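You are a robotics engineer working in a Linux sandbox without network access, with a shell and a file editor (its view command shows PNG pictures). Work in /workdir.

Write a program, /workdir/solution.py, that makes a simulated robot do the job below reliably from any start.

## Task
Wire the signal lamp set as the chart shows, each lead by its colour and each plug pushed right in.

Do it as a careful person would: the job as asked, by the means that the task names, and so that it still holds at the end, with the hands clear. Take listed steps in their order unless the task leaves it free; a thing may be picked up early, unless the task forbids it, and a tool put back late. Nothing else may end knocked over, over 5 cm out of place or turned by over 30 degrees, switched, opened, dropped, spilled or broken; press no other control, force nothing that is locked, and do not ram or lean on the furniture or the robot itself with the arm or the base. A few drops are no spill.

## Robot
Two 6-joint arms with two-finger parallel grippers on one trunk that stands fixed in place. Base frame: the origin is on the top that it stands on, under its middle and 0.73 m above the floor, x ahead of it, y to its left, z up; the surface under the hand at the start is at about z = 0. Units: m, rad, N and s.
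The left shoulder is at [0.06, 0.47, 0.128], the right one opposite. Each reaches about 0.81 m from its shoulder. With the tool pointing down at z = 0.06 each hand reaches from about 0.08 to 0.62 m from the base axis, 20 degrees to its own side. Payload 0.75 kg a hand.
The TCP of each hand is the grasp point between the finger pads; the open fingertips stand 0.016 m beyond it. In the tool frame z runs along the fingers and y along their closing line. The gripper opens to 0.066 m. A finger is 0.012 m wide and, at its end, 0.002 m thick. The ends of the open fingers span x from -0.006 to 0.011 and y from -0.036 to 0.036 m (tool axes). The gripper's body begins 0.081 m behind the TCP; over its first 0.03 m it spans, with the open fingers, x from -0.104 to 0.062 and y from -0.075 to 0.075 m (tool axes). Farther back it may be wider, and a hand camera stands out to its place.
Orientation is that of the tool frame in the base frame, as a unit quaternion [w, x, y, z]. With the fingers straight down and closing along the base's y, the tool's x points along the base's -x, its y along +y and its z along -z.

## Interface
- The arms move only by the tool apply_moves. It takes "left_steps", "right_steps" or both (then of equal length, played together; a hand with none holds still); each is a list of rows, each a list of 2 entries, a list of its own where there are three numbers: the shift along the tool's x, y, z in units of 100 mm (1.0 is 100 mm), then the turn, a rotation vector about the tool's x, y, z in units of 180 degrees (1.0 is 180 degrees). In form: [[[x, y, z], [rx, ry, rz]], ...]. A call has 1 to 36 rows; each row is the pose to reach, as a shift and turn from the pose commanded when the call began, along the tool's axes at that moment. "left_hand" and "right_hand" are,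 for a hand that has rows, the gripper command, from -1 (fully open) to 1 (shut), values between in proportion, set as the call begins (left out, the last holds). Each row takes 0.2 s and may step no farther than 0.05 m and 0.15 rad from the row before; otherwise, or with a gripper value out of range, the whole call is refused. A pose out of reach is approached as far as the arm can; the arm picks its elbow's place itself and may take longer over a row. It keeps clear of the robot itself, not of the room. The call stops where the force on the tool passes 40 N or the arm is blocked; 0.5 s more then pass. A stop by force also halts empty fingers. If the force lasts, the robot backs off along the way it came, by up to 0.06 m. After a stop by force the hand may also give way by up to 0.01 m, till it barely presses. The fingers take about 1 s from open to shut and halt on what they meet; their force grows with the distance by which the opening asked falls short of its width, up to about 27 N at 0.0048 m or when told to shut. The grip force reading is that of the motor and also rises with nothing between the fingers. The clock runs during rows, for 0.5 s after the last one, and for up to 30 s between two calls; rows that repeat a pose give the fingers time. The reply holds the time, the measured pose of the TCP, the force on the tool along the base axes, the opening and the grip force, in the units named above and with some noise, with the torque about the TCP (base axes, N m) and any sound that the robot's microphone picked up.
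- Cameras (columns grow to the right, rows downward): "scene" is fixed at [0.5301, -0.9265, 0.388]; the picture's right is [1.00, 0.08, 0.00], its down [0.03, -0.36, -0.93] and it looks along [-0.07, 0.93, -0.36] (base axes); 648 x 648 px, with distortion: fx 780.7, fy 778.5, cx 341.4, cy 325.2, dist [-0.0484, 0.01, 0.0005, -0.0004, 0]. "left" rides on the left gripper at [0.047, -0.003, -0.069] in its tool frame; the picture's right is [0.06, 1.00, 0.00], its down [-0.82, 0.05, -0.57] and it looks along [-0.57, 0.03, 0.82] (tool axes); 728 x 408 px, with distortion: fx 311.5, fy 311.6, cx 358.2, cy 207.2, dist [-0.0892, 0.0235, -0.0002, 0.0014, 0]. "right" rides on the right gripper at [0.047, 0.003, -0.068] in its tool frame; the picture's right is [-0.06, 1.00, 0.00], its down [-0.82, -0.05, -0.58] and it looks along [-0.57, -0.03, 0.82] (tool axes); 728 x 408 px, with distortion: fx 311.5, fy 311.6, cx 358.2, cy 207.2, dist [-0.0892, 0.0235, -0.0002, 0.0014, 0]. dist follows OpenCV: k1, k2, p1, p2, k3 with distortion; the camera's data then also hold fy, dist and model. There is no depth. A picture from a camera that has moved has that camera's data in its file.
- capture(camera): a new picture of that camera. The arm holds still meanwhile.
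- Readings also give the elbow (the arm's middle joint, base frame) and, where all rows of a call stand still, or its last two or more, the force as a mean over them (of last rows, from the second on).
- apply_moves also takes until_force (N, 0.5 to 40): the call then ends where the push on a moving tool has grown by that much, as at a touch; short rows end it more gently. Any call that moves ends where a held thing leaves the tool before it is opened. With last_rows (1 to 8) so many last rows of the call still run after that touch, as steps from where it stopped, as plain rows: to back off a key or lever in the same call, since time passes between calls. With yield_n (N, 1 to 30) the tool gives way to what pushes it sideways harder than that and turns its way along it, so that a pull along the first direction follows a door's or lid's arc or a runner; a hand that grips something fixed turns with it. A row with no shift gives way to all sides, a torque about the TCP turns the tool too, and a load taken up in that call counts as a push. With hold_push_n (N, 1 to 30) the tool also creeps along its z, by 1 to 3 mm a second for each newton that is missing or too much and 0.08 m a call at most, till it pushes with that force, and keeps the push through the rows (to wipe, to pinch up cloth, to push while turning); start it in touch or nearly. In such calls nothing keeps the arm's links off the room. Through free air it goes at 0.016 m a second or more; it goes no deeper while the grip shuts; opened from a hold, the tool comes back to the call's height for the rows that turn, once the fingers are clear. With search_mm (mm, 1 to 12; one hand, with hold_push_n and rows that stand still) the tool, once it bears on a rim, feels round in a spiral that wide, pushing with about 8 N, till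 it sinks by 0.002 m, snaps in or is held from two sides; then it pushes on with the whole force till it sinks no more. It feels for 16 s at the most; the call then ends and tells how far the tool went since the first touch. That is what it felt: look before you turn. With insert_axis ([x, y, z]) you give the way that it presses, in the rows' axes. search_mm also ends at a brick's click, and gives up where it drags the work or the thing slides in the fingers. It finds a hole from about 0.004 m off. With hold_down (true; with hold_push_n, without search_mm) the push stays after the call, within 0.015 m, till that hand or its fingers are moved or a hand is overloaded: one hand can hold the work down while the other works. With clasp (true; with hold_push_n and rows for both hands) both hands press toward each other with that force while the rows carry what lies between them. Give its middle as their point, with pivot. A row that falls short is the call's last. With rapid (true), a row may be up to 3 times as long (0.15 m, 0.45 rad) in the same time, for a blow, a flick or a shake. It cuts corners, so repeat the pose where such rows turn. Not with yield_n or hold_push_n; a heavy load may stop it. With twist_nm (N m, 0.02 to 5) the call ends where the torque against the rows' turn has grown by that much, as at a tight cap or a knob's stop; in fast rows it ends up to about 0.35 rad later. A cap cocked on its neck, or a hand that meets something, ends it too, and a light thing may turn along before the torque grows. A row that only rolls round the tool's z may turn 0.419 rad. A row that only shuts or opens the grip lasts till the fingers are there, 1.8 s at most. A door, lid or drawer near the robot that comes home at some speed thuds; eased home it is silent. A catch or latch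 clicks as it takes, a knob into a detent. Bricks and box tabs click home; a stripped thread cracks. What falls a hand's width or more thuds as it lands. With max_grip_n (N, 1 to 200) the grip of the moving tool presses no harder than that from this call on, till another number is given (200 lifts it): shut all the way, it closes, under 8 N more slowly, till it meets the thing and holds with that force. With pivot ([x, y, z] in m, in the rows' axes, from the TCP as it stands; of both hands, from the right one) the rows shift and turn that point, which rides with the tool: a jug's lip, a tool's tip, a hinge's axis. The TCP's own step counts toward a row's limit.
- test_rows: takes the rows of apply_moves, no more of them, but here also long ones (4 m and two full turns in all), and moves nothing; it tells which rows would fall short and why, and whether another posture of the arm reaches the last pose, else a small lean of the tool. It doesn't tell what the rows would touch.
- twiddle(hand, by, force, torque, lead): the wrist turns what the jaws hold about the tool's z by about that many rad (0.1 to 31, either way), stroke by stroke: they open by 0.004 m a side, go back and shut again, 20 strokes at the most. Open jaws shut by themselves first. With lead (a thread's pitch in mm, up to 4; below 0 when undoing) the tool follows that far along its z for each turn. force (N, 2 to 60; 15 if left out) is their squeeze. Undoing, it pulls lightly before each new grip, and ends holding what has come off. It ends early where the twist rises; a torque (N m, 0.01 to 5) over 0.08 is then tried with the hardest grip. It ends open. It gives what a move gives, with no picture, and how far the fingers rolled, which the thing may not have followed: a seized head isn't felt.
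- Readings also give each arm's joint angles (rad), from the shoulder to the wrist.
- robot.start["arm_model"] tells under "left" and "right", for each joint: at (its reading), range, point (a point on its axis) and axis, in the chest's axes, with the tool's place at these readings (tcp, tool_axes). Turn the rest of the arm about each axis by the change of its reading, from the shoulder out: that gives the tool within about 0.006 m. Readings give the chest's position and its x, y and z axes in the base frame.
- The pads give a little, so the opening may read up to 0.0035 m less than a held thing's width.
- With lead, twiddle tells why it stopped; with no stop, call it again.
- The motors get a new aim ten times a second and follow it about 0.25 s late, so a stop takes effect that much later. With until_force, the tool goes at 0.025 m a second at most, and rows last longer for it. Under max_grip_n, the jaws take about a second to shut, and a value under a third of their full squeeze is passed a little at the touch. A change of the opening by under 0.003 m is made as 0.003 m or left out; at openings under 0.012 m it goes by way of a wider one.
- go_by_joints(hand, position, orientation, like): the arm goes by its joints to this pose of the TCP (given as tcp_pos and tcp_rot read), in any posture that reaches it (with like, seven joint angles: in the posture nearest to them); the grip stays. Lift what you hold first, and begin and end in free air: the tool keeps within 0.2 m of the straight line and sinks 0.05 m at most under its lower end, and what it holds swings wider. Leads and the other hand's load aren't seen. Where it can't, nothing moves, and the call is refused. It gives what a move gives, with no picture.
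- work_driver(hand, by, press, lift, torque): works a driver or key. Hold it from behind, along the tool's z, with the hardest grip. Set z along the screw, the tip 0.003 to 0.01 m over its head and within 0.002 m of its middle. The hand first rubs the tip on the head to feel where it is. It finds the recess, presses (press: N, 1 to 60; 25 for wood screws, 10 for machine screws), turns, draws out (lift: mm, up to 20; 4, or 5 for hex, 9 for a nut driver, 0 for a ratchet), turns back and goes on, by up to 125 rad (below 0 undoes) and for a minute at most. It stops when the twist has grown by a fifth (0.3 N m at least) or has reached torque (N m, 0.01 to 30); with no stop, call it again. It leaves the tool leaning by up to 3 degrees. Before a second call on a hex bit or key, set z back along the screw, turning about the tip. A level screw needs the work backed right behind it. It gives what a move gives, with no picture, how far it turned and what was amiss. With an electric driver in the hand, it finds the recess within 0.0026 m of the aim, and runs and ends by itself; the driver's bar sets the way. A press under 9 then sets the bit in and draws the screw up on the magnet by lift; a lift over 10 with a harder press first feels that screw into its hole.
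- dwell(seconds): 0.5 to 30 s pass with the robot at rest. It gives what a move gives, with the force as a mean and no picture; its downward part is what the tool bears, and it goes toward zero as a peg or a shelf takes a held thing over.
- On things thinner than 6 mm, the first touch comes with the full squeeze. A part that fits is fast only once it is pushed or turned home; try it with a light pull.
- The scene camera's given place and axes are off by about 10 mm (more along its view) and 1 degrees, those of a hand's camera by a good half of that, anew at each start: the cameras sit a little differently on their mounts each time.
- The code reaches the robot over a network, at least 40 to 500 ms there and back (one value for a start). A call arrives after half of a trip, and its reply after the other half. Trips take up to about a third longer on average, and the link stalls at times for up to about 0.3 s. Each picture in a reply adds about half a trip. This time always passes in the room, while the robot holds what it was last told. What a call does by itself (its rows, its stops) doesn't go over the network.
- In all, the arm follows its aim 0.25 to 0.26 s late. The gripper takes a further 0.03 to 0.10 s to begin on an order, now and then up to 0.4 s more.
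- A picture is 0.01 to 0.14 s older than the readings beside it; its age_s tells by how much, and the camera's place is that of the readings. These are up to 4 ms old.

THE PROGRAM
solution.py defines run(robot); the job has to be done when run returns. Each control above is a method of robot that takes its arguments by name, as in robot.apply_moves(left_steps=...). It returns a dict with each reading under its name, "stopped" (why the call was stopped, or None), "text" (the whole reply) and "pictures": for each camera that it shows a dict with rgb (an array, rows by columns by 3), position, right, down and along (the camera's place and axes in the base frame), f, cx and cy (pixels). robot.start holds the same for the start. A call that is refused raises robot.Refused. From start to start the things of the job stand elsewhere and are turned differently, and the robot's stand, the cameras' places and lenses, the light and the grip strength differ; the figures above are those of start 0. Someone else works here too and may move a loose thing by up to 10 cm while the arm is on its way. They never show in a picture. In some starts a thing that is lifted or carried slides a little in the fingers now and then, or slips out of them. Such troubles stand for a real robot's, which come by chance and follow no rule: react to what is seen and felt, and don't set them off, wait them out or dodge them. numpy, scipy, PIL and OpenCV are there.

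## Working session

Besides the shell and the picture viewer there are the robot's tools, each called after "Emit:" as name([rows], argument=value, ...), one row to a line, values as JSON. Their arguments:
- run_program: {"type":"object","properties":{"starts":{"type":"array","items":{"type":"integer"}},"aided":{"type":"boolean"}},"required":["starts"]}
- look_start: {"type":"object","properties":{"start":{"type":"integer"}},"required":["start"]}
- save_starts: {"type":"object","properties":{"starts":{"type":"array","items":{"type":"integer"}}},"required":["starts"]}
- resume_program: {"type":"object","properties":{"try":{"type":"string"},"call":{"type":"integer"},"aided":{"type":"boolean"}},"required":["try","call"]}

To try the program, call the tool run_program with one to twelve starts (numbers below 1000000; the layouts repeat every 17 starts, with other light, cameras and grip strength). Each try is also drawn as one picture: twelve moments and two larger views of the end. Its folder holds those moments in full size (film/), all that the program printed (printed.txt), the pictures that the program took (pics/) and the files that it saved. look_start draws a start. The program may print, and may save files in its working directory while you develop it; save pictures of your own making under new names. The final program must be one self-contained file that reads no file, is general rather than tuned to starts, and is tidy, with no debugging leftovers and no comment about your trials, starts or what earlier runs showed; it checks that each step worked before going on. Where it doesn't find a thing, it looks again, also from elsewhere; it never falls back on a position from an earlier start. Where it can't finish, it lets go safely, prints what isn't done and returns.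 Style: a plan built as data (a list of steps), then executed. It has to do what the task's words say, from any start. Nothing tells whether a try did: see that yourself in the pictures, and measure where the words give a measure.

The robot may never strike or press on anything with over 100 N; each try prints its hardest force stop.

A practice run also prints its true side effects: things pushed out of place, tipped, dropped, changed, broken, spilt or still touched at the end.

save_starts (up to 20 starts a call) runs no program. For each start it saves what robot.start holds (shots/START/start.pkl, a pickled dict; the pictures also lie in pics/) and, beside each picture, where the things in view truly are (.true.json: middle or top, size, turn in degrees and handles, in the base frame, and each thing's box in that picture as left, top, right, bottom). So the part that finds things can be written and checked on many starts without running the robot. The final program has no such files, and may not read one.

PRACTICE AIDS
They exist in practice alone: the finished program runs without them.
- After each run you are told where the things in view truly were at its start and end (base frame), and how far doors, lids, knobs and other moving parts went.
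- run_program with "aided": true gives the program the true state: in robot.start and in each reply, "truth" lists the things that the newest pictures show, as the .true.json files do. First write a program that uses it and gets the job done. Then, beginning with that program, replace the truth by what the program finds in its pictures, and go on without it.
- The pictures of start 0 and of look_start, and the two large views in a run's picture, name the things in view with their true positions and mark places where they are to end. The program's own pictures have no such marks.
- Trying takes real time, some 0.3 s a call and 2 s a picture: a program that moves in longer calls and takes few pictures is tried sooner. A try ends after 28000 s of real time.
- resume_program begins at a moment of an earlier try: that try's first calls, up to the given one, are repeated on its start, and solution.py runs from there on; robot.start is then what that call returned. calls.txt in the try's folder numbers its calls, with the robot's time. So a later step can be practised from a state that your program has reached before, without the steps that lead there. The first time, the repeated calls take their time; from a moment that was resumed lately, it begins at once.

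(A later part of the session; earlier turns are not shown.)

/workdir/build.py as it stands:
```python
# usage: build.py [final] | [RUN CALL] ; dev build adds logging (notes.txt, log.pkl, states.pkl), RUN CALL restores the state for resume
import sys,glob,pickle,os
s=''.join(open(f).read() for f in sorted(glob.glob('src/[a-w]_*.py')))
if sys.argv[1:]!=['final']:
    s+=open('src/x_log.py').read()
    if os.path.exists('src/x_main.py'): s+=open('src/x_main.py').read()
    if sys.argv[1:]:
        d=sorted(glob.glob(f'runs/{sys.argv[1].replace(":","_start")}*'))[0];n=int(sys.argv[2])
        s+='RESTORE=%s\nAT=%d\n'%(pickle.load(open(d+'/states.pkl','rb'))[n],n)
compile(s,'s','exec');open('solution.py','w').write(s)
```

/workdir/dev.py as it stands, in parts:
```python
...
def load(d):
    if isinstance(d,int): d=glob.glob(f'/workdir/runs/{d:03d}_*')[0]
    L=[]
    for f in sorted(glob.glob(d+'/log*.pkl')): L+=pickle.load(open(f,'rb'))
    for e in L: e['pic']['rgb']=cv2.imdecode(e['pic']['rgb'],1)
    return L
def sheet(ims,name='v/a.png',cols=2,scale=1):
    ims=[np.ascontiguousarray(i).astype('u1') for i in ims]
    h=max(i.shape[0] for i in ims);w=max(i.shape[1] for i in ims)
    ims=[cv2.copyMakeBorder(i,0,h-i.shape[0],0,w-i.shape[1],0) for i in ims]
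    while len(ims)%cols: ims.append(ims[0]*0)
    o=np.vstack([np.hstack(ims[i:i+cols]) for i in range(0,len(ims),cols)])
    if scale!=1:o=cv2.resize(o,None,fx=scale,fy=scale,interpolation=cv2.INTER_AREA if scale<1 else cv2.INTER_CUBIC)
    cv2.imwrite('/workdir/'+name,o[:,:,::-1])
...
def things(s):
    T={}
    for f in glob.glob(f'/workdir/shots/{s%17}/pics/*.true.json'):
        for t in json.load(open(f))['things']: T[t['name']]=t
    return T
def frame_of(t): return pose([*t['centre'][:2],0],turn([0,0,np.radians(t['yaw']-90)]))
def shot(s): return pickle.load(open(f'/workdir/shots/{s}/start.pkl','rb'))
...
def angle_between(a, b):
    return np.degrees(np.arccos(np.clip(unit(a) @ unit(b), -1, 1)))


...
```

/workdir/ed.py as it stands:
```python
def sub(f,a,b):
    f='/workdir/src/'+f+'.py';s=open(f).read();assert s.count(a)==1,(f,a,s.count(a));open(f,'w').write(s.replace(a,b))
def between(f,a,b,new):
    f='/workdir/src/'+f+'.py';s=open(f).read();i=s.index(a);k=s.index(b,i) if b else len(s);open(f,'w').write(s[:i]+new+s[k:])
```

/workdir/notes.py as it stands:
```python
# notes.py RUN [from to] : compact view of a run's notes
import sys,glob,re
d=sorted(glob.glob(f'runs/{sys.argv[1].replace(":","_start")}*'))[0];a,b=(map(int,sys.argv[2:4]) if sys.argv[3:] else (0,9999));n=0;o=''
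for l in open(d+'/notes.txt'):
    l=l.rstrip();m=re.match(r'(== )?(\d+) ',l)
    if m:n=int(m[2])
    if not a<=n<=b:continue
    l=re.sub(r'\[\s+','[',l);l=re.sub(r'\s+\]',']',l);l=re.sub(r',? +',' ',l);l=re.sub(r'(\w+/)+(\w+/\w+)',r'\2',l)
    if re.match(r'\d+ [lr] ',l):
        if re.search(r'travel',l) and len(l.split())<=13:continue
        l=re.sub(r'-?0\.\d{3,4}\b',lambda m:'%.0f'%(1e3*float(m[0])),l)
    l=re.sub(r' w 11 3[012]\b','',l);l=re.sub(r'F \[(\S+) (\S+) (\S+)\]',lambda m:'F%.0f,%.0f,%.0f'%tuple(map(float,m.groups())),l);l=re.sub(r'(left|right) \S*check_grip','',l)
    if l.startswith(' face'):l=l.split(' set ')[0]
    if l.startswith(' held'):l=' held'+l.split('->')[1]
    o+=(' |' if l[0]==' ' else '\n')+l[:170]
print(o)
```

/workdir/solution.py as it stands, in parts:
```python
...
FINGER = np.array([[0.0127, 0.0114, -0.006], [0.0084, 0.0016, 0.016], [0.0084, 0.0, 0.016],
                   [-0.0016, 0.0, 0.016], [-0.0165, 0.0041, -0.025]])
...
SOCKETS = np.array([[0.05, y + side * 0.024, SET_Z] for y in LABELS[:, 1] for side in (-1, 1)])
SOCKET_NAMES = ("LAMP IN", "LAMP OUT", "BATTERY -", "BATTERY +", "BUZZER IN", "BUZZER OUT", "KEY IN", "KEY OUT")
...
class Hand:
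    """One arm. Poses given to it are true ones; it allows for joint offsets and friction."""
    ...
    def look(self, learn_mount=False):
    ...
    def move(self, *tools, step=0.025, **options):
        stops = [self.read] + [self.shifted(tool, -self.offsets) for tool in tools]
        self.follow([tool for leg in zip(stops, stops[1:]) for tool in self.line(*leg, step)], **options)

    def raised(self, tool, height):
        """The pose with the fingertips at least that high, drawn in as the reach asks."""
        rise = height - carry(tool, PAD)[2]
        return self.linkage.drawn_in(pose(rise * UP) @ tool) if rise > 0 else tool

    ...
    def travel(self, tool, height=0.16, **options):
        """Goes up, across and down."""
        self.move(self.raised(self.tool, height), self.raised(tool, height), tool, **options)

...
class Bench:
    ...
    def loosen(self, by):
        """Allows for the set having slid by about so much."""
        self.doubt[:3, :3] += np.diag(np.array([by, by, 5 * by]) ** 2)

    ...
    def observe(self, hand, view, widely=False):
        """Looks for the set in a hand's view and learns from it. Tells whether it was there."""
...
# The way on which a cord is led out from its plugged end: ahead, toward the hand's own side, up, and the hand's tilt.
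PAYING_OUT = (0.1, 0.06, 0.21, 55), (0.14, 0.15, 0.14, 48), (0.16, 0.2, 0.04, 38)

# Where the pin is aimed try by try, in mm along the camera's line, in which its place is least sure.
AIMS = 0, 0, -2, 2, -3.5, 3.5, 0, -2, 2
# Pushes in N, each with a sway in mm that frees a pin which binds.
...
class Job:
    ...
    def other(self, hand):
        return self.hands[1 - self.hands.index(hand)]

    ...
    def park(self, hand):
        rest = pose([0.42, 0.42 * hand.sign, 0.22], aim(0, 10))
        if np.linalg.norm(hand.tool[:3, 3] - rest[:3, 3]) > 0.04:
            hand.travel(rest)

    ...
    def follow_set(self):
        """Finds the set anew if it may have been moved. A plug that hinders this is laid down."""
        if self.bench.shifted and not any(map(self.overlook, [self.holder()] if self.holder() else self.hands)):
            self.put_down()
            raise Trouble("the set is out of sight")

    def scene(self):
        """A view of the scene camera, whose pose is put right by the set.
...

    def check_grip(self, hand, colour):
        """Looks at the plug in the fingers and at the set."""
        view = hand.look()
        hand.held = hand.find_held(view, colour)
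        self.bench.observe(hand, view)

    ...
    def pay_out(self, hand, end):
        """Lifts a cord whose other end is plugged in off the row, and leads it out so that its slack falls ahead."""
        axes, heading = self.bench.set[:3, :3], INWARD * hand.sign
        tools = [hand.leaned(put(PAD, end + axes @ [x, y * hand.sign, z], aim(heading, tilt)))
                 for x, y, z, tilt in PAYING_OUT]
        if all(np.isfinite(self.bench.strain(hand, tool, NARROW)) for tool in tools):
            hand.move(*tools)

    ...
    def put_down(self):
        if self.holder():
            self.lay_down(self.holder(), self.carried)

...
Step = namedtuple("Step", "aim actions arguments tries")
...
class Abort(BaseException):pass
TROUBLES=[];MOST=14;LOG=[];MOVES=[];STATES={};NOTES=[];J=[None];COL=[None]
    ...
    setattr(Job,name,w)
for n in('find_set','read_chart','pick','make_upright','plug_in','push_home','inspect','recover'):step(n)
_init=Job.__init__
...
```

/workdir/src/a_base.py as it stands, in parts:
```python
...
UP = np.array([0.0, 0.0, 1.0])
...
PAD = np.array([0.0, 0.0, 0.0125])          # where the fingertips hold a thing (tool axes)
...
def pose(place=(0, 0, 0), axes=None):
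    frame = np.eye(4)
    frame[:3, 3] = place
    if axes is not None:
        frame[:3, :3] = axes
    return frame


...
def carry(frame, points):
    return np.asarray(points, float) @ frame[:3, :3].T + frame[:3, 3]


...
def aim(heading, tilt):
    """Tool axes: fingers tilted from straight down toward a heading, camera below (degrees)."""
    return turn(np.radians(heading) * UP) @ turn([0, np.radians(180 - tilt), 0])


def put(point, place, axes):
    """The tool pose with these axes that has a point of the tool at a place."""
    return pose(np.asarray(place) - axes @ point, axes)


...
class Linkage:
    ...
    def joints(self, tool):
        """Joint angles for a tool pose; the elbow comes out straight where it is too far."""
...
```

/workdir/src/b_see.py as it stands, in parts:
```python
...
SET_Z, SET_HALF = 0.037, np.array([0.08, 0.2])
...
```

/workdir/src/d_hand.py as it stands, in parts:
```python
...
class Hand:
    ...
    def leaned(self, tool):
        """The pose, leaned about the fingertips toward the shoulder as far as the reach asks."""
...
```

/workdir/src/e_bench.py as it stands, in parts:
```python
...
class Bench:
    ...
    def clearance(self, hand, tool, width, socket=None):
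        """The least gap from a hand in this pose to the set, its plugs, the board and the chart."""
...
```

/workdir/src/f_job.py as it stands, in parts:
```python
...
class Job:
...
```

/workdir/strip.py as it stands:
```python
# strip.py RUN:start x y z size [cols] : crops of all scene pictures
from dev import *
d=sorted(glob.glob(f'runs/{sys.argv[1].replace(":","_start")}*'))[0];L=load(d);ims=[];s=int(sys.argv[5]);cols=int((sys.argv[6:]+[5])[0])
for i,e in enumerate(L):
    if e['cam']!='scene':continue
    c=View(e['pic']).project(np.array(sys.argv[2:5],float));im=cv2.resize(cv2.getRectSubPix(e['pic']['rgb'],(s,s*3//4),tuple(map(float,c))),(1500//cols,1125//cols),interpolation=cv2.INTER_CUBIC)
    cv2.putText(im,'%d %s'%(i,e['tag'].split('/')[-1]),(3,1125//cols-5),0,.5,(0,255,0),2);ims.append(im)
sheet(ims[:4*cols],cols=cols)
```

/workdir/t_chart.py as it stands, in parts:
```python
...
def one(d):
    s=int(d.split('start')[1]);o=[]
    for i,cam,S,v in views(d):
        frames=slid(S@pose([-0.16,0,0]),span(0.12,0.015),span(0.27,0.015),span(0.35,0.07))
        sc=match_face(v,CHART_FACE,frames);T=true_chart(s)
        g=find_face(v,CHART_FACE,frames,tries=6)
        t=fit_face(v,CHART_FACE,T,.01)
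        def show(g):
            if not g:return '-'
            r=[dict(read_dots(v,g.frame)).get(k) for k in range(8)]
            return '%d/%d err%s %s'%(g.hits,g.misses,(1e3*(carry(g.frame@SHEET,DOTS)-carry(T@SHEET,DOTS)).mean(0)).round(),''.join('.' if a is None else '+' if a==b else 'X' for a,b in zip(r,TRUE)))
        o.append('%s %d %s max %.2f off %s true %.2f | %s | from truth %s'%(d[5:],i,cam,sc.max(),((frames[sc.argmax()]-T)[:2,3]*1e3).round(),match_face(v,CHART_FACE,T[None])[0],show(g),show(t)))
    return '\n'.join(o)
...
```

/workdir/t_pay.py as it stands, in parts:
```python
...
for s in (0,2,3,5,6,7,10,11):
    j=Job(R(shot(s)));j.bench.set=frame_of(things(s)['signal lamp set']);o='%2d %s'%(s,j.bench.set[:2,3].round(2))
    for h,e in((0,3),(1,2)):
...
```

View /workdir/v/b.png

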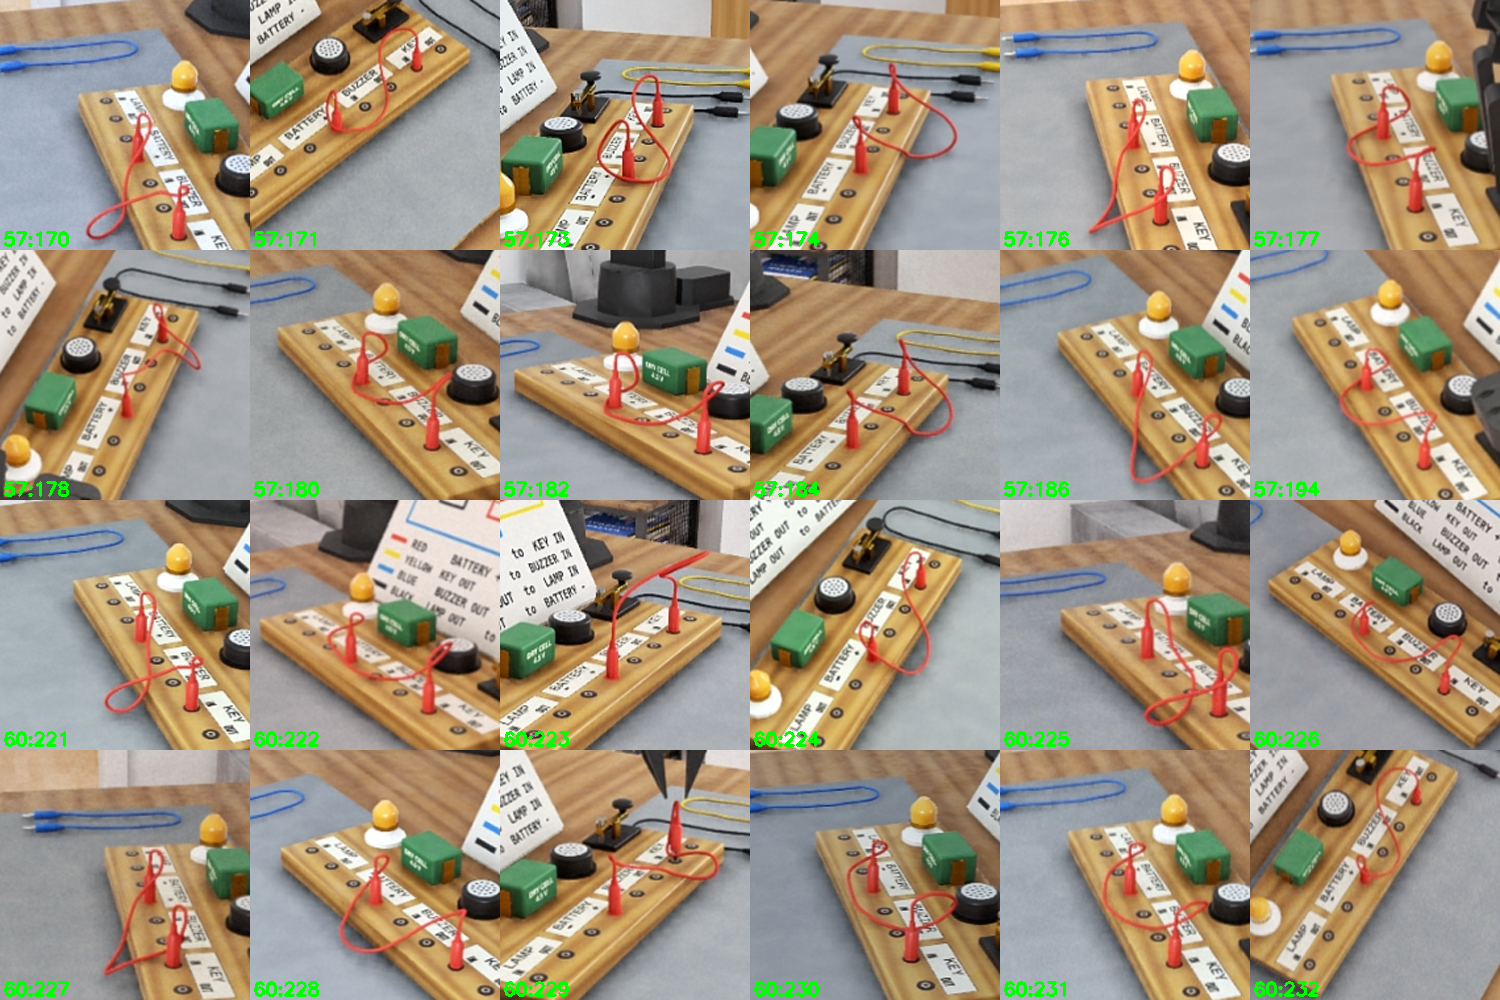

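View /workdir/v/a.png

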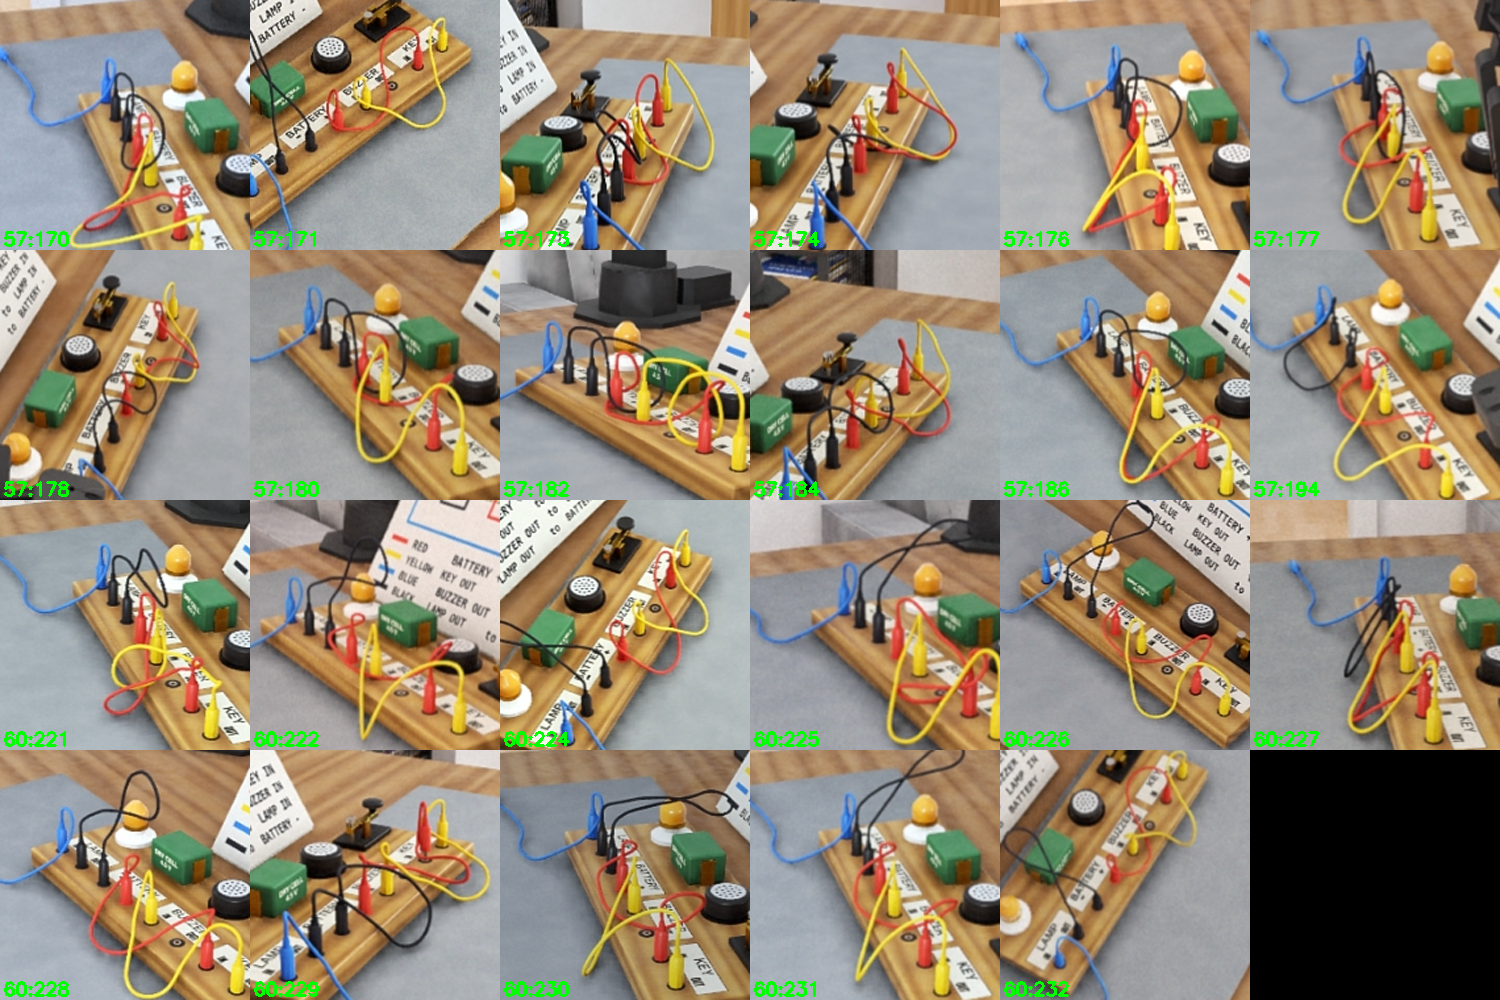

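```bash
cd /workdir; python notes.py 060:227 203 222 | cut -c1-150; python notes.py 060:230 190 208 | grep grip | cut -c1-150; python notes.py 060:229 103 140 | cut -c1-130
```

```text
203 PIC 46  | held 20.4@50 d-3.9 s0.89 | grip None tilt 60 tip [115.4 254.9 68.8]
== 203 make_upright black 1
204 l hand_over/bring 15 [578 10 111] F10,-7,-1 w 12 29
205 PIC 47  | held 20.7@50 d-6.0 s0.91 | grip None tilt 34 tip [158.3 69.9 86.5]
206 r make_upright/hand_over 28 [560 -44 141] F-6,-5,-1 w 45 0
207 PIC 48 right make_upright/hand_over | face 62/2 [-0.1 0.6 0.3]
208 r make_upright/hand_over 5 [0.57 -26 127] F-7,-6,0 w 45 0
209 r settle/shift 7 [576 -20 127] F-8,-7,1 w 45 0 | off [3.2 -1.9 4.2]
210 r settle/shift 7 [575 -20 125] F2,-1,4 w 45 0 | off [2.4 -2.2 2.1]
211 r settle/shift 7 [574 -20 123] F-5,-6,6 w 45 0 | off [1.2 -1.9 0.2]
212 r settle/shift 7 [574 -20 123] F-5,-8,3 w 45 0 | off [1.6 -1.2 -0.2]
213 r hand_over/grip 1 [575 -20 123] F-6,-7,3 w 0.0 23
214 r hand_over/grip 1 [569 -13 120] F-3,-2,2 w 45 0
215 PIC 49  | held 20.6@51 d-5.3 s0.93 | grip None tilt 35 tip [158.2 70.8 86.8]
216 r make_upright/hand_over 4 [550 -40 142] F7,5,-0 w 45 0
217 PIC 50 right make_upright/hand_over | face 70/1 [-0.4 0.5 -0.1]
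218 r make_upright/hand_over 5 [568 -24 125] F-7,-5,-0 w 45 0
219 r settle/shift 7 [574 -20 126] F-7,-7,2 w 45 0 | off [2.2 -2.5 3.3]
220 r settle/shift 7 [575 -18 126] F-2,-3,2 w 45 0 | off [2.9 -0.3 3.4]
221 r settle/shift 7 [574 -17 125] F6,0,4 w 45 0 | off [1.5 0.5 2.]
222 r settle/shift 7 [571 -18 124] F7,4,3 w 45 0 | off [-0.8 -0.6 0.4]
190 PIC 47  | held 14.8@104 d-1.3 s0.78 | face 48/0 [-1.4 -0.5 -1.2] | grip None tilt 91 tip [114.8 189.4 87.]
192 PIC 48  | held 16.1@112 d-3.6 s0.79 | face 25/2 [2.8 3.8 1.5] | grip None tilt 38 tip [164.4 -66.8 112.]
198 r hand_over/grip 1 [582 -79 152] F-6,-3,1 w 0.0 26
199 r hand_over/grip 1 [581 -79 151] F-10,-4,0 w 45 0
200 PIC 50  | held 16.1@112 d-3.6 s0.79 | grip None tilt 38 tip [164.3 -66.3 111.9]
206 r hand_over/grip 1 [580 -80 151] F8,4,-1 w 0.0 26
207 r hand_over/grip 1 [579 -80 151] F4,2,-2 w 45 0

103 l enter/shift 7 [491 109 74] F-8,4,-1 w 12 28 | off [0.7 3.2 0.3]
104 l settle/shift 7 [491 104 70] F-5,3,0 w 12 29 | off [0.7 0.1 -0.4]
105 l enter/shove 3 [492 104 69] F0,0,2 w 12 29 | 2N [1.3 -0.2 0.9]
106 l enter/shove 3 [491 104 68] F1,0,2 w 12 29 | 2N [1.1 -0. 0.1]
107 l enter/shove 3 [492 103 68] F6,-2,6 w 11 29 | 4N [2.4 -1.2 -0.1]
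108 l enter/shove 3 [492 103 68] F3,-1,4 w 11 29 | 6N [2.4 -1.2 -0.1]
109 PIC 29 left plug_in/enter | held 35.8@38 d-3.0 s0.94 | face 46/2 [0.3 -0. 0.4] | entered False
110 l draw_out/shift 7 [490 103 80] F5,-4,-2 w 11 29 | off [0.5 -1.1 -0.8]
111 l plug_in/hover 3 [491 107 81] F8,-4,-1 w 11 29
112 PIC 30 left plug_in/hover | held 35.8@38 d-3.0 s0.94 | face 52/1 [-0.3 -0.2 -0.3] | corded [] tilt 1
113 l enter/shift 7 [489 108 76] F2,-1,1 | off [0.2 1.1 1.7]
114 l settle/shift 7 [488 104 68] F-7,5,0 w 11 29 | off [-1.2 -0.4 -2.]
115 l settle/shift 7 [489 104 70] F-1,1,-3 w 11 29 | off [-0.5 -1.2 0.1]
116 l enter/shove 3 [489 106 68] F3,-1,1 w 11 28 | 2N [-0.5 1.7 0.1]
117 l enter/shove 3 [488 108 64] F-8,5,1 w 11 29 | 2N [-2.6 3.2 -3.7]
118 PIC 31 left plug_in/enter | held 35.8@38 d-3.0 s0.94 | face 42/0 [-0.1 -0. 0.5] | entered True
119 l press_in/shove 3 [487 111 52] F-7,4,2 w 2 30
!! the plug slipped from the fingers
== 119 recover
120 l recover/grip 1 [487 111 52] F-4,4,-0 w 24 0
121 l work_through/recover 5 [485 112 114] F0,-0,-3 w 24 0
122 r work_through/recover 3 [411 -432 216] F3,1,-0 w 40 0
== 122 pick red 6
== 122 make_upright red 6
== 122 plug_in red 6
== 122 push_home red 6
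123 l return_to/travel 8 [502 119 116] F1,-1,2 w 32 0
124 PIC 32 left push_home/return_to | face 90/11 [1.4 1. -2.8]
125 l return_to/travel 14 [484 112 110] F2,-0,2 w 32 0
126 PIC 33 left push_home/return_to | face 59/0 [0.7 -0.6 -0.3] | standing 0.72 tilt 11 []
127 l push_home/return_to 7 [488 93 90] F-5,3,1 w 0.02 0
128 l take_sleeve/shift 7 [492 83 87] F-5,6,-1 w 0.02 0 | off [-0.3 -0.6 0.9]
129 l take_sleeve/grip 1 [492 82 87] F-3,3,1 w 1 29
130 l take_sleeve/grip 1 [492 82 87] F-2,2,1 w 20 0
131 l take_sleeve/shift 7 [491 84 82] F-0,1,2 w 20 0 | off [-1.3 0.9 -1.]
132 l take_sleeve/grip 1 [491 84 82] F-1,1,2 w 0.0 26
!! the fingers missed the standing plug
== 132 recover
133 l recover/grip 1 [491 84 82] F-1,0,1 w 24 0
134 l work_through/recover 4 [493 89 122] F-0,0,-3 w 24 0
135 r work_through/recover 3 [411 -432 216] F4,1,0 w 40 0
== 135 push_home red 6
136 l return_to/travel 13 [0.5 115 112] F2,-1,3 w 32 0
137 PIC 34 left push_home/return_to | face 97/7 [-0.6 -0.5 -1.1]
138 l return_to/travel 14 [484 111 109] F2,-1,2 w 32 0
139 PIC 35 left push_home/return_to | face 58/1 [0.4 0.2 -0.4] | standing 0.81 tilt 6 []
140 l push_home/return_to 6 [486 101 89] F-6,4,-1 w 0.02 0
```

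```bash
cd /workdir && python - <<'EOF'
from dev import *
ims=[]
for r,I in(('227',(44,45,46,47)),('230',(45,46,47,48))):
    L=load('runs/060_start'+r)
    for i in I:
        im=L[i]['pic']['rgb'].copy();cv2.putText(im,'%s %d %s'%(r,i,L[i]['tag'][-20:]),(5,400),0,.9,(0,255,0),2);ims.append(im)
sheet(ims,cols=4,scale=.55)
EOF
python notes.py 060:227 190 202 | cut -c1-190;python notes.py 060:230 176 190 | cut -c1-190
```

```text
190 r park/travel 17 [402 -424 216] F-1,0,-1 w 20 0
== 190 pick black 1
191 PIC 43 scene seek/scene | black [85 50 17] h-118 s0.68
192 r board_views/travel 18 [459 -77 186] F-4,-4,-1 w 66 0
193 PIC 44 right seek/board_views | face 89/11 [0.7 -1. -0.7] | black [106 231 17] h52 s0.72 | pick left 0.0225 q [-33. 32. 45. 10. 68. 91.] lean 8
194 r park/travel 19 [400 -427 219] F6,0,2 w 66 0
195 l come_over/travel 32 [547 169 77] F-3,1,-0 w 32 0
196 PIC 45 left pick/come_over
197 l pick/straddle 5 [556 175 54] F2,-1,2 w 32 0
198 l settle/shift 7 [556 176 38] F-7,4,0 w 32 0 | off [0.7 0.5 -2.6]
199 l pick/straddle 4 [556 176 27] F9,-5,-1 w 23 0
200 l straddle/shove 3 [556 176 27] F2,1,3 w 23 0 | 3N [0.2 0.8 -1.9]
201 l pick/grip 1 [554 176 26] F-2,1,3 w 12 29
202 l work_through/pick 5 [551 178 94] F-0,0,-4 w 12 29

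176 r park/travel 20 [418 -415 222] F5,0,2 w 0.02 0
== 176 pick black 1
177 PIC 43 scene seek/scene | black [116 162 15] h79 s0.70
178 l board_views/travel 14 [495 183 192] F-6,5,-3 w 66 0
179 PIC 44 left seek/board_views | face 30/1 [-0.7 0.3 0.3] | black [114 165 16] h87 s0.72
180 l board_views/travel 10 [529 318 202] F-8,3,-3 w 66 0
181 PIC 45 left seek/board_views | black [114 164 16] h82 s0.75 | pick left 0.0225 q [-24. 27. 36. -17. 85. 75.] lean -8
182 l come_over/travel 27 [554 202 82] F-6,3,1 w 32 0
183 PIC 46 left pick/come_over
184 l pick/straddle 6 [545 192 47] F11,-4,-0 w 32 0
185 l settle/shift 7 [546 194 40] F-8,3,-0 w 32 0 | off [1.6 0.9 1.4]
186 l pick/straddle 5 [543 194 28] F3,-1,3 w 23 0
187 l straddle/shove 3 [543 194 28] F-6,2,4 w 23 1 | 3N [-0.9 1. 1.3]
188 l pick/grip 1 [544 196 27] F-4,2,4 w 11 33
189 l work_through/pick 5 [541 195 97] F-10,5,-2 w 11 33
190 PIC 47  | held 14.8@104 d-1.3 s0.78 | face 48/0 [-1.4 -0.5 -1.2] | grip None tilt 91 tip [114.8 189.4 87.]
== 190 make_upright black 1
```

View /workdir/v/a.png

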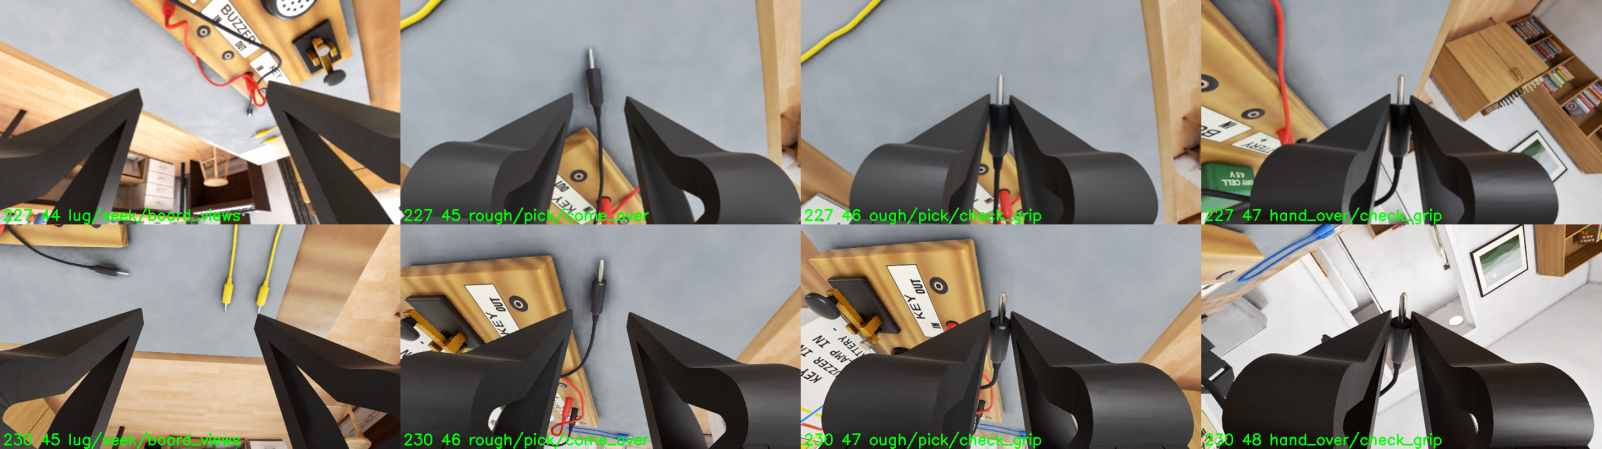

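```bash
cd /workdir && cat > t_sweep.py <<'EOF'
from dev import *
class R:
    def __init__(s,st):s.start=st
    def capture(s,camera):return s.start
SW=(0.016, SET_Z, 0), (0.04, SET_Z, 15), (0.092, SET_Z, 20), (0.105, 0.024, 25), (0.13, 0.02, 25)
for s in range(17):
    j=Job(R(shot(s)));b=j.bench;b.set=frame_of(things(s)['signal lamp set']);o='%2d %s'%(s,b.set[:2,3].round(2));b.filled={1:0,2:0,3:0,6:0}
    for hand in j.hands:
        for x,z,tilt in SW:
            p=carry(b.set,[x,.049,z+.0035]);t=hand.leaned(put(PAD,p,b.set[:3,:3]@aim(float(sys.argv[1])*-hand.sign,tilt)))
            o+=' |%2.0f c%2.0f e%2.0f'%(angle_between(t[:3,2],-UP),1e3*b.clearance(hand,pose(.02*UP)@t,0),np.degrees(hand.linkage.joints(t))[2])
        o+=' |'
    print(o)
EOF
python t_sweep.py 20
```

```text
 0 [ 0.4  -0.05] | 5 c11 e26 |15 c18 e37 |20 c18 e21 |25 c17 e29 |30 c17 e28 | | 5 c11 e26 |15 c18 e35 |20 c18 e27 |25 c17 e34 |25 c20 e25 |
 1 [ 0.4  -0.02] | 0 c11 e31 |15 c18 e49 |20 c18 e39 |25 c17 e45 |25 c20 e34 | |10 c11 e25 |19 c17 e34 |24 c18 e25 |29 c16 e32 |29 c16 e22 |
 2 [0.4  0.11] | 0 c11 e74 |15 c18 e84 |20 c18 e79 |25 c17 e82 |25 c20 e77 | |40 c 3 e28 |43 c-4 e21 |58 c 1 e25 |63 c-11 e24 |63 c-16 e20 |
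 3 [0.44 0.04] | 0 c11 e47 |15 c18 e61 |20 c18 e55 |25 c17 e59 |25 c20 e53 | |30 c 7 e32 |34 c11 e28 |44 c 9 e23 |49 c 7 e27 |54 c-4 e22 |
 4 [0.42 0.02] | 0 c11 e45 |15 c18 e59 |20 c18 e52 |25 c17 e56 |25 c20 e48 | |25 c 9 e34 |29 c16 e30 |39 c14 e30 |39 c11 e23 |44 c 7 e23 |
 5 [ 0.46 -0.03] |10 c11 e31 |15 c18 e27 |24 c18 e31 |25 c17 e25 |29 c16 e27 | |15 c10 e25 |20 c17 e22 |35 c17 e32 |35 c15 e25 |40 c14 e22 |
 6 [ 0.43 -0.06] |10 c10 e25 |15 c18 e21 |25 c18 e21 |30 c16 e29 |35 c15 e28 | |10 c10 e34 |15 c18 e31 |25 c18 e33 |25 c17 e27 |30 c16 e29 |
 7 [0.42 0.05] | 0 c11 e54 |15 c18 e66 |20 c18 e61 |25 c17 e65 |25 c20 e59 | |25 c 8 e20 |34 c11 e31 |44 c 8 e26 |49 c 6 e29 |54 c-5 e25 |
 8 [ 0.42 -0.01] | 0 c11 e20 |15 c18 e43 |20 c18 e29 |25 c17 e35 |25 c19 e20 | |15 c10 e25 |23 c17 e33 |28 c18 e26 |33 c16 e32 |34 c13 e24 |
 9 [0.43 0.02] | 0 c11 e39 |15 c18 e55 |20 c18 e47 |25 c17 e51 |25 c20 e43 | |20 c10 e20 |29 c16 e31 |39 c14 e31 |39 c11 e23 |44 c 7 e23 |
10 [ 0.45 -0.05] |10 c10 e20 |20 c17 e32 |29 c18 e32 |30 c16 e25 |34 c14 e25 | |10 c10 e20 |20 c17 e32 |29 c18 e32 |30 c16 e26 |34 c14 e26 |
11 [0.45 0.04] | 0 c11 e36 |15 c18 e53 |20 c18 e42 |25 c17 e47 |25 c20 e36 | |35 c 8 e33 |38 c 5 e27 |48 c 2 e26 |52 c 4 e29 |57 c-6 e27 |
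12 [ 0.42 -0.03] | 5 c11 e31 |15 c18 e40 |20 c18 e26 |25 c17 e33 |30 c17 e33 | |10 c11 e22 |19 c17 e32 |24 c18 e23 |29 c16 e30 |29 c15 e20 |
13 [0.44 0.02] | 0 c11 e37 |15 c18 e53 |20 c18 e45 |25 c17 e50 |25 c20 e42 | |25 c 9 e28 |29 c16 e24 |39 c15 e20 |44 c 5 e26 |49 c 4 e23 |
14 [ 0.43 -0.02] | 5 c11 e29 |15 c18 e39 |20 c18 e26 |25 c17 e33 |30 c16 e33 | |15 c10 e28 |19 c17 e23 |29 c18 e26 |34 c15 e32 |34 c14 e20 |
15 [ 0.42 -0.06] |10 c10 e29 |15 c18 e26 |25 c18 e27 |25 c17 e20 |30 c16 e21 | | 5 c11 e32 |15 c18 e40 |20 c18 e30 |25 c17 e37 |25 c20 e26 |
16 [ 0.4  -0.02] | 0 c11 e35 |15 c18 e51 |20 c18 e45 |25 c17 e49 |25 c20 e42 | |10 c10 e26 |15 c18 e23 |25 c18 e24 |30 c16 e31 |34 c14 e32 |
```

```bash
cd /workdir && diff -rq src snap/src060; sed -n '/^def wiring_plan/,/^def execute/p' src/f_job.py; sed -n '/def make_upright/,/def slant/p' src/f_job.py
```

```text
def wiring_plan(wiring):
    """Lead by lead and from the middle of the row outward; a long lead comes last, outer end first."""
    leads = [sorted((socket for socket, each in enumerate(wiring) if each == colour), key=lambda s: abs(s - 3.5))
             for colour in COLOURS]
    long = [lead for lead in leads if np.ptp(lead) > 4]
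    plan = []
    for lead in [lead for lead in leads if lead not in long] + [lead[::-1] for lead in long]:
        for socket in lead:
            colour, name = wiring[socket], SOCKET_NAMES[socket]
            plan += [Step(f"put a {colour} plug into {name}", ["pick", "make_upright", "plug_in"], (colour, socket), 5),
                     Step(f"push the {colour} plug in {name} right in", ["push_home"], (colour, socket), 3)]
    return plan + [Step("see that all plugs have stayed in", ["inspect"], (), 1)]


def execute(job, step):
    def make_upright(self, colour, socket):
        """Gets the plug into the hand that is to plug it in, held by its rear and nearly along the fingers."""
        if socket in self.bench.filled:
            return
        swung = False
        for attempt in range(7):
            hand = self.holder()
            suits = self.suits(hand, socket)
            usable = suits and 0.027 < hand.held.from_tip(PAD) < 0.048 and 0 < hand.held.angle < STEEPEST
            cost = self.plugging(hand, socket, hand.held)[0]
            if usable and (hand.held.angle > UPRIGHT + 11 + attempt or hand.held.angle < UPRIGHT - 2 and cost > 40):
                self.swing(hand, colour)
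                swung = True
            elif usable and np.isfinite(cost):
                ends = self.plugged_ends(colour)
                if swung and not ends:
                    self.turn_out(hand)
                elif ends and len(self.bench.filled) < len(SOCKETS) - 1:
                    self.pay_out(hand, ends[0])
                return
            elif suits or not self.hand_over(hand, self.other(hand), colour, socket):
                self.lay_down(hand, colour, turned=suits)
                self.pick(colour, socket)
        raise Trouble("the plug sits badly in the fingers")

    def slant(self, hand, socket):
```

```bash
cd /workdir && python - <<'EOF'
import sys;sys.path.insert(0,'/workdir')
from ed import *
sub('f_job','''(0.16, 0.2, 0.04, 38)
''','''(0.16, 0.2, 0.04, 38)
# The way of fingertips that sweep across the row: how far ahead, how high, and the hand's tilt.
SWEEPING = (0.016, 0.06, 0), (0.016, SET_Z, 0), (0.04, SET_Z, 15), (0.092, SET_Z, 20), (0.105, 0.024, 25), (0.13, 0.02, 25)
''')
sub('f_job','''                elif ends and len(self.bench.filled) < len(SOCKETS) - 1:
''','''                elif colour in (self.bench.filled.get(socket - 1), self.bench.filled.get(socket + 1)):
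''')
sub('f_job','''        """Lifts a cord whose other end is plugged in off the row, and leads it out so that its slack falls ahead."""''',
'''        """Lifts a cord whose other end is plugged in and leads it out, so that its loop doesn't fall along the row."""''')
sub('f_job','''    def check_grip(self''','''    def sweep(self, colour, socket):
        """Draws shut fingertips across the gap between two plugs, which takes cords that lie there to the front."""
        bench = self.bench
        below, above = [i for i in bench.filled if i < socket], [i for i in bench.filled if i > socket]
        if socket in bench.filled or not below or not above:
            return
        self.put_down()
        self.scene()
        self.follow_set()
        gap = SOCKETS[[max(below), min(above)]].mean(axis=0)
        hand = self.hands[int(carry(bench.set, gap)[1] < 0)]

        def sweeping(x, z, tilt):
            axes = bench.set[:3, :3] @ aim(-20 * hand.sign, tilt)
            return hand.leaned(put(FINGER[3], carry(bench.set, [x, gap[1], z]), axes))

        if min(bench.clearance(hand, pose(0.02 * UP) @ sweeping(*stop), 0) for stop in SWEEPING) > 0.005:
            self.park(self.other(hand))
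            hand.travel(sweeping(*SWEEPING[0]), width=0.002)
            bench.observe(hand, hand.look())
            hand.move(*(sweeping(*stop) for stop in SWEEPING), step=0.006)
            hand.move(hand.raised(hand.tool, 0.12))
            bench.loosen(0.001)

    def check_grip(self''')
sub('f_job','''        for socket in lead:
            colour, name''','''        plan.append(Step(f"clear {SOCKET_NAMES[lead[0]]} of cords", ["sweep"], (wiring[lead[0]], lead[0]), 1))
        for socket in lead:
            colour, name''')
sub('x_log',"'read_chart','pick'","'read_chart','sweep','pick'")
EOF
cat > old/x_film3.py <<'EOF'
_play=Hand.play
def play(h,commands,width=None,**o):
    if len(commands)>5 and not o and width is None:
        for i in range(0,len(commands),4):
            _play(h,commands[i:i+4],width);h.robot.capture(camera='scene')
    else:_play(h,commands,width,**o)
Hand.play=play
def pick(j,*a):
    Hand.play=_play
    for h in j.hands:j.park(h)
    j.scene();TROUBLES.extend([0]*MOST);raise Abort('done')
Job.pick=pick
EOF
python build.py 060:226 234; cat old/x_film3.py >> solution.py
```

```text
(no output)
```

Emit:
resume_program(try="060_start226", call=234)

```text
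start 226: the program ran to its end; ended at 542 s after 27 calls; force stops 0; side effects: none; picture: runs/061_start226/film.png
truly, at the start (base frame, m): red lead middle [0.506, -0.294, 0.012]; red plug middle [0.624, -0.304, 0.015], turned 99.0 degrees; red plug middle [0.615, -0.249, 0.015], turned 98.0 degrees; yellow lead middle [0.431, 0.342, 0.012]; yellow plug middle [0.549, 0.332, 0.015], turned 99.0 degrees; yellow plug middle [0.54, 0.387, 0.015], turned 98.0 degrees; blue lead middle [0.547, -0.399, 0.012]; blue plug middle [0.665, -0.409, 0.015], turned 99.0 degrees; blue plug middle [0.656, -0.354, 0.015], turned 98.0 degrees; black lead middle [0.422, 0.23, 0.012]; black plug middle [0.54, 0.219, 0.015], turned 99.0 degrees; black plug middle [0.532, 0.274, 0.015], turned 98.0 degrees; wiring chart middle [0.211, -0.088, 0.133], turned 89.0 degrees; signal lamp set middle [0.458, -0.033, 0.049], turned 99.0 degrees; signal project board middle [0.542, -0.02, 0.005], turned 99.0 degrees
truly, at the end (base frame, m): red lead middle [0.523, 0.015, 0.059]; red plug middle [0.489, 0.096, 0.049], turned -123.0 degrees; red plug middle [0.511, -0.05, 0.049], turned -12.0 degrees; yellow lead middle [0.431, 0.342, 0.012]; yellow plug middle [0.549, 0.332, 0.015], turned 99.0 degrees; yellow plug middle [0.54, 0.387, 0.015], turned 98.0 degrees; blue lead middle [0.547, -0.399, 0.012]; blue plug middle [0.665, -0.409, 0.015], turned 99.0 degrees; blue plug middle [0.656, -0.354, 0.015], turned 98.0 degrees; black lead middle [0.466, -0.126, 0.127]; black plug middle [0.518, -0.098, 0.049], turned 175.0 degrees; black plug middle [0.526, -0.147, 0.049], turned 119.0 degrees; wiring chart middle [0.211, -0.088, 0.133], turned 89.0 degrees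; signal lamp set middle [0.458, -0.033, 0.049], turned 99.0 degrees
done')
                                        ^^^^^^^^^^^^^^^^^^^
<run_path>.Abort: done

home {1, 2, 3, 6} filled 4 pics 15
```

```bash
cd /workdir && python strip.py 061 0.52 0.02 0.08 200 5; python notes.py 061 | grep -v "scene" | cut -c1-110
```

```text
235 PIC 0 left __init__/__init__
236 PIC 1 right __init__/__init__
== 236 sweep yellow 4
238 l sweep/travel 24 [468 24 64] F-7,8,-1 w 2 0
239 PIC 3 left work_through/sweep | face 56/9 [0.5 0.8 1.]
240 l work_through/sweep 4 [472 0.03 66] F6,-6,0 w 2 0
242 l work_through/sweep 4 [483 34 52] F-8,8,1 w 2 0
244 l work_through/sweep 4 [507 38 54] F5,-5,1 w 2 0
246 l work_through/sweep 4 [524 37 52] F6,-8,3 w 2 0
248 l work_through/sweep 4 [546 47 41] F8,-8,-0 w 2 0
250 l work_through/sweep 4 [558 48 30] F-8,7,0 w 2 0
252 l work_through/sweep 4 [576 49 27] F-10,8,0 w 2 0
254 l work_through/sweep 2 [576 49 27] F-9,8,1 w 2 0
256 l work_through/sweep 4 [560 64 118] F1,-2,-3 w 2 0
258 l work_through/sweep 2 [560 64 120] F-0,-0,-3 w 2 0
260 l park/travel 21 [403 424 218] F4,-0,0 w 2 0
```

View /workdir/v/a.png

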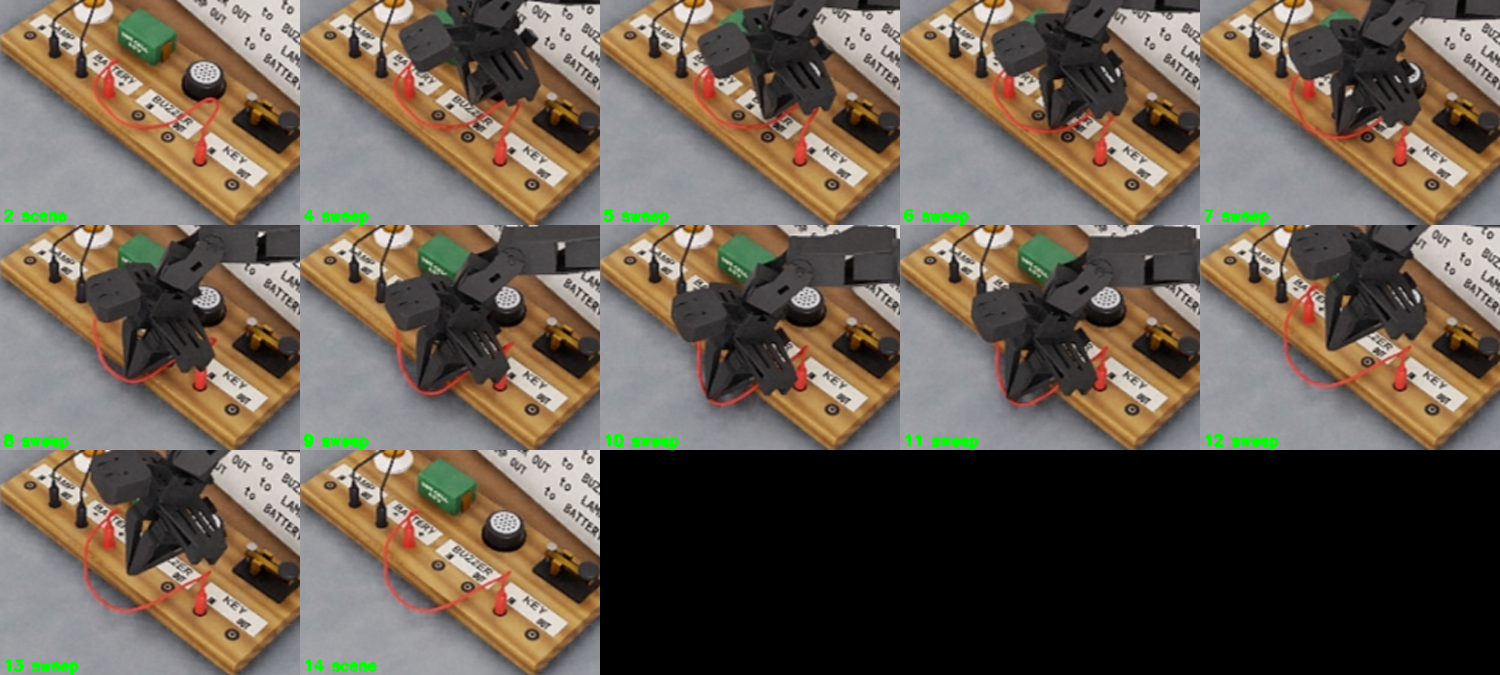

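```bash
cd /workdir && python - <<'EOF'
import sys;sys.path.insert(0,'/workdir')
from ed import *
sub('f_job','''SWEEPING = (0.016, 0.06, 0), (0.016, SET_Z, 0), (0.04, SET_Z, 15), (0.092, SET_Z, 20), (0.105, 0.024, 25), (0.13, 0.02, 25)
''','''SWEEPING = ((0.016, 0.06, 0), (0.016, SET_Z, 0), (0.04, SET_Z, 15), (0.092, SET_Z, 20), (0.105, 0.024, 25),
            (0.13, 0.02, 25))
''')
EOF
awk 'length>120{print FILENAME": "FNR}' src/[a-w]_*.py; python build.py && cp -r src snap/src062
```

```text
(no output)
```

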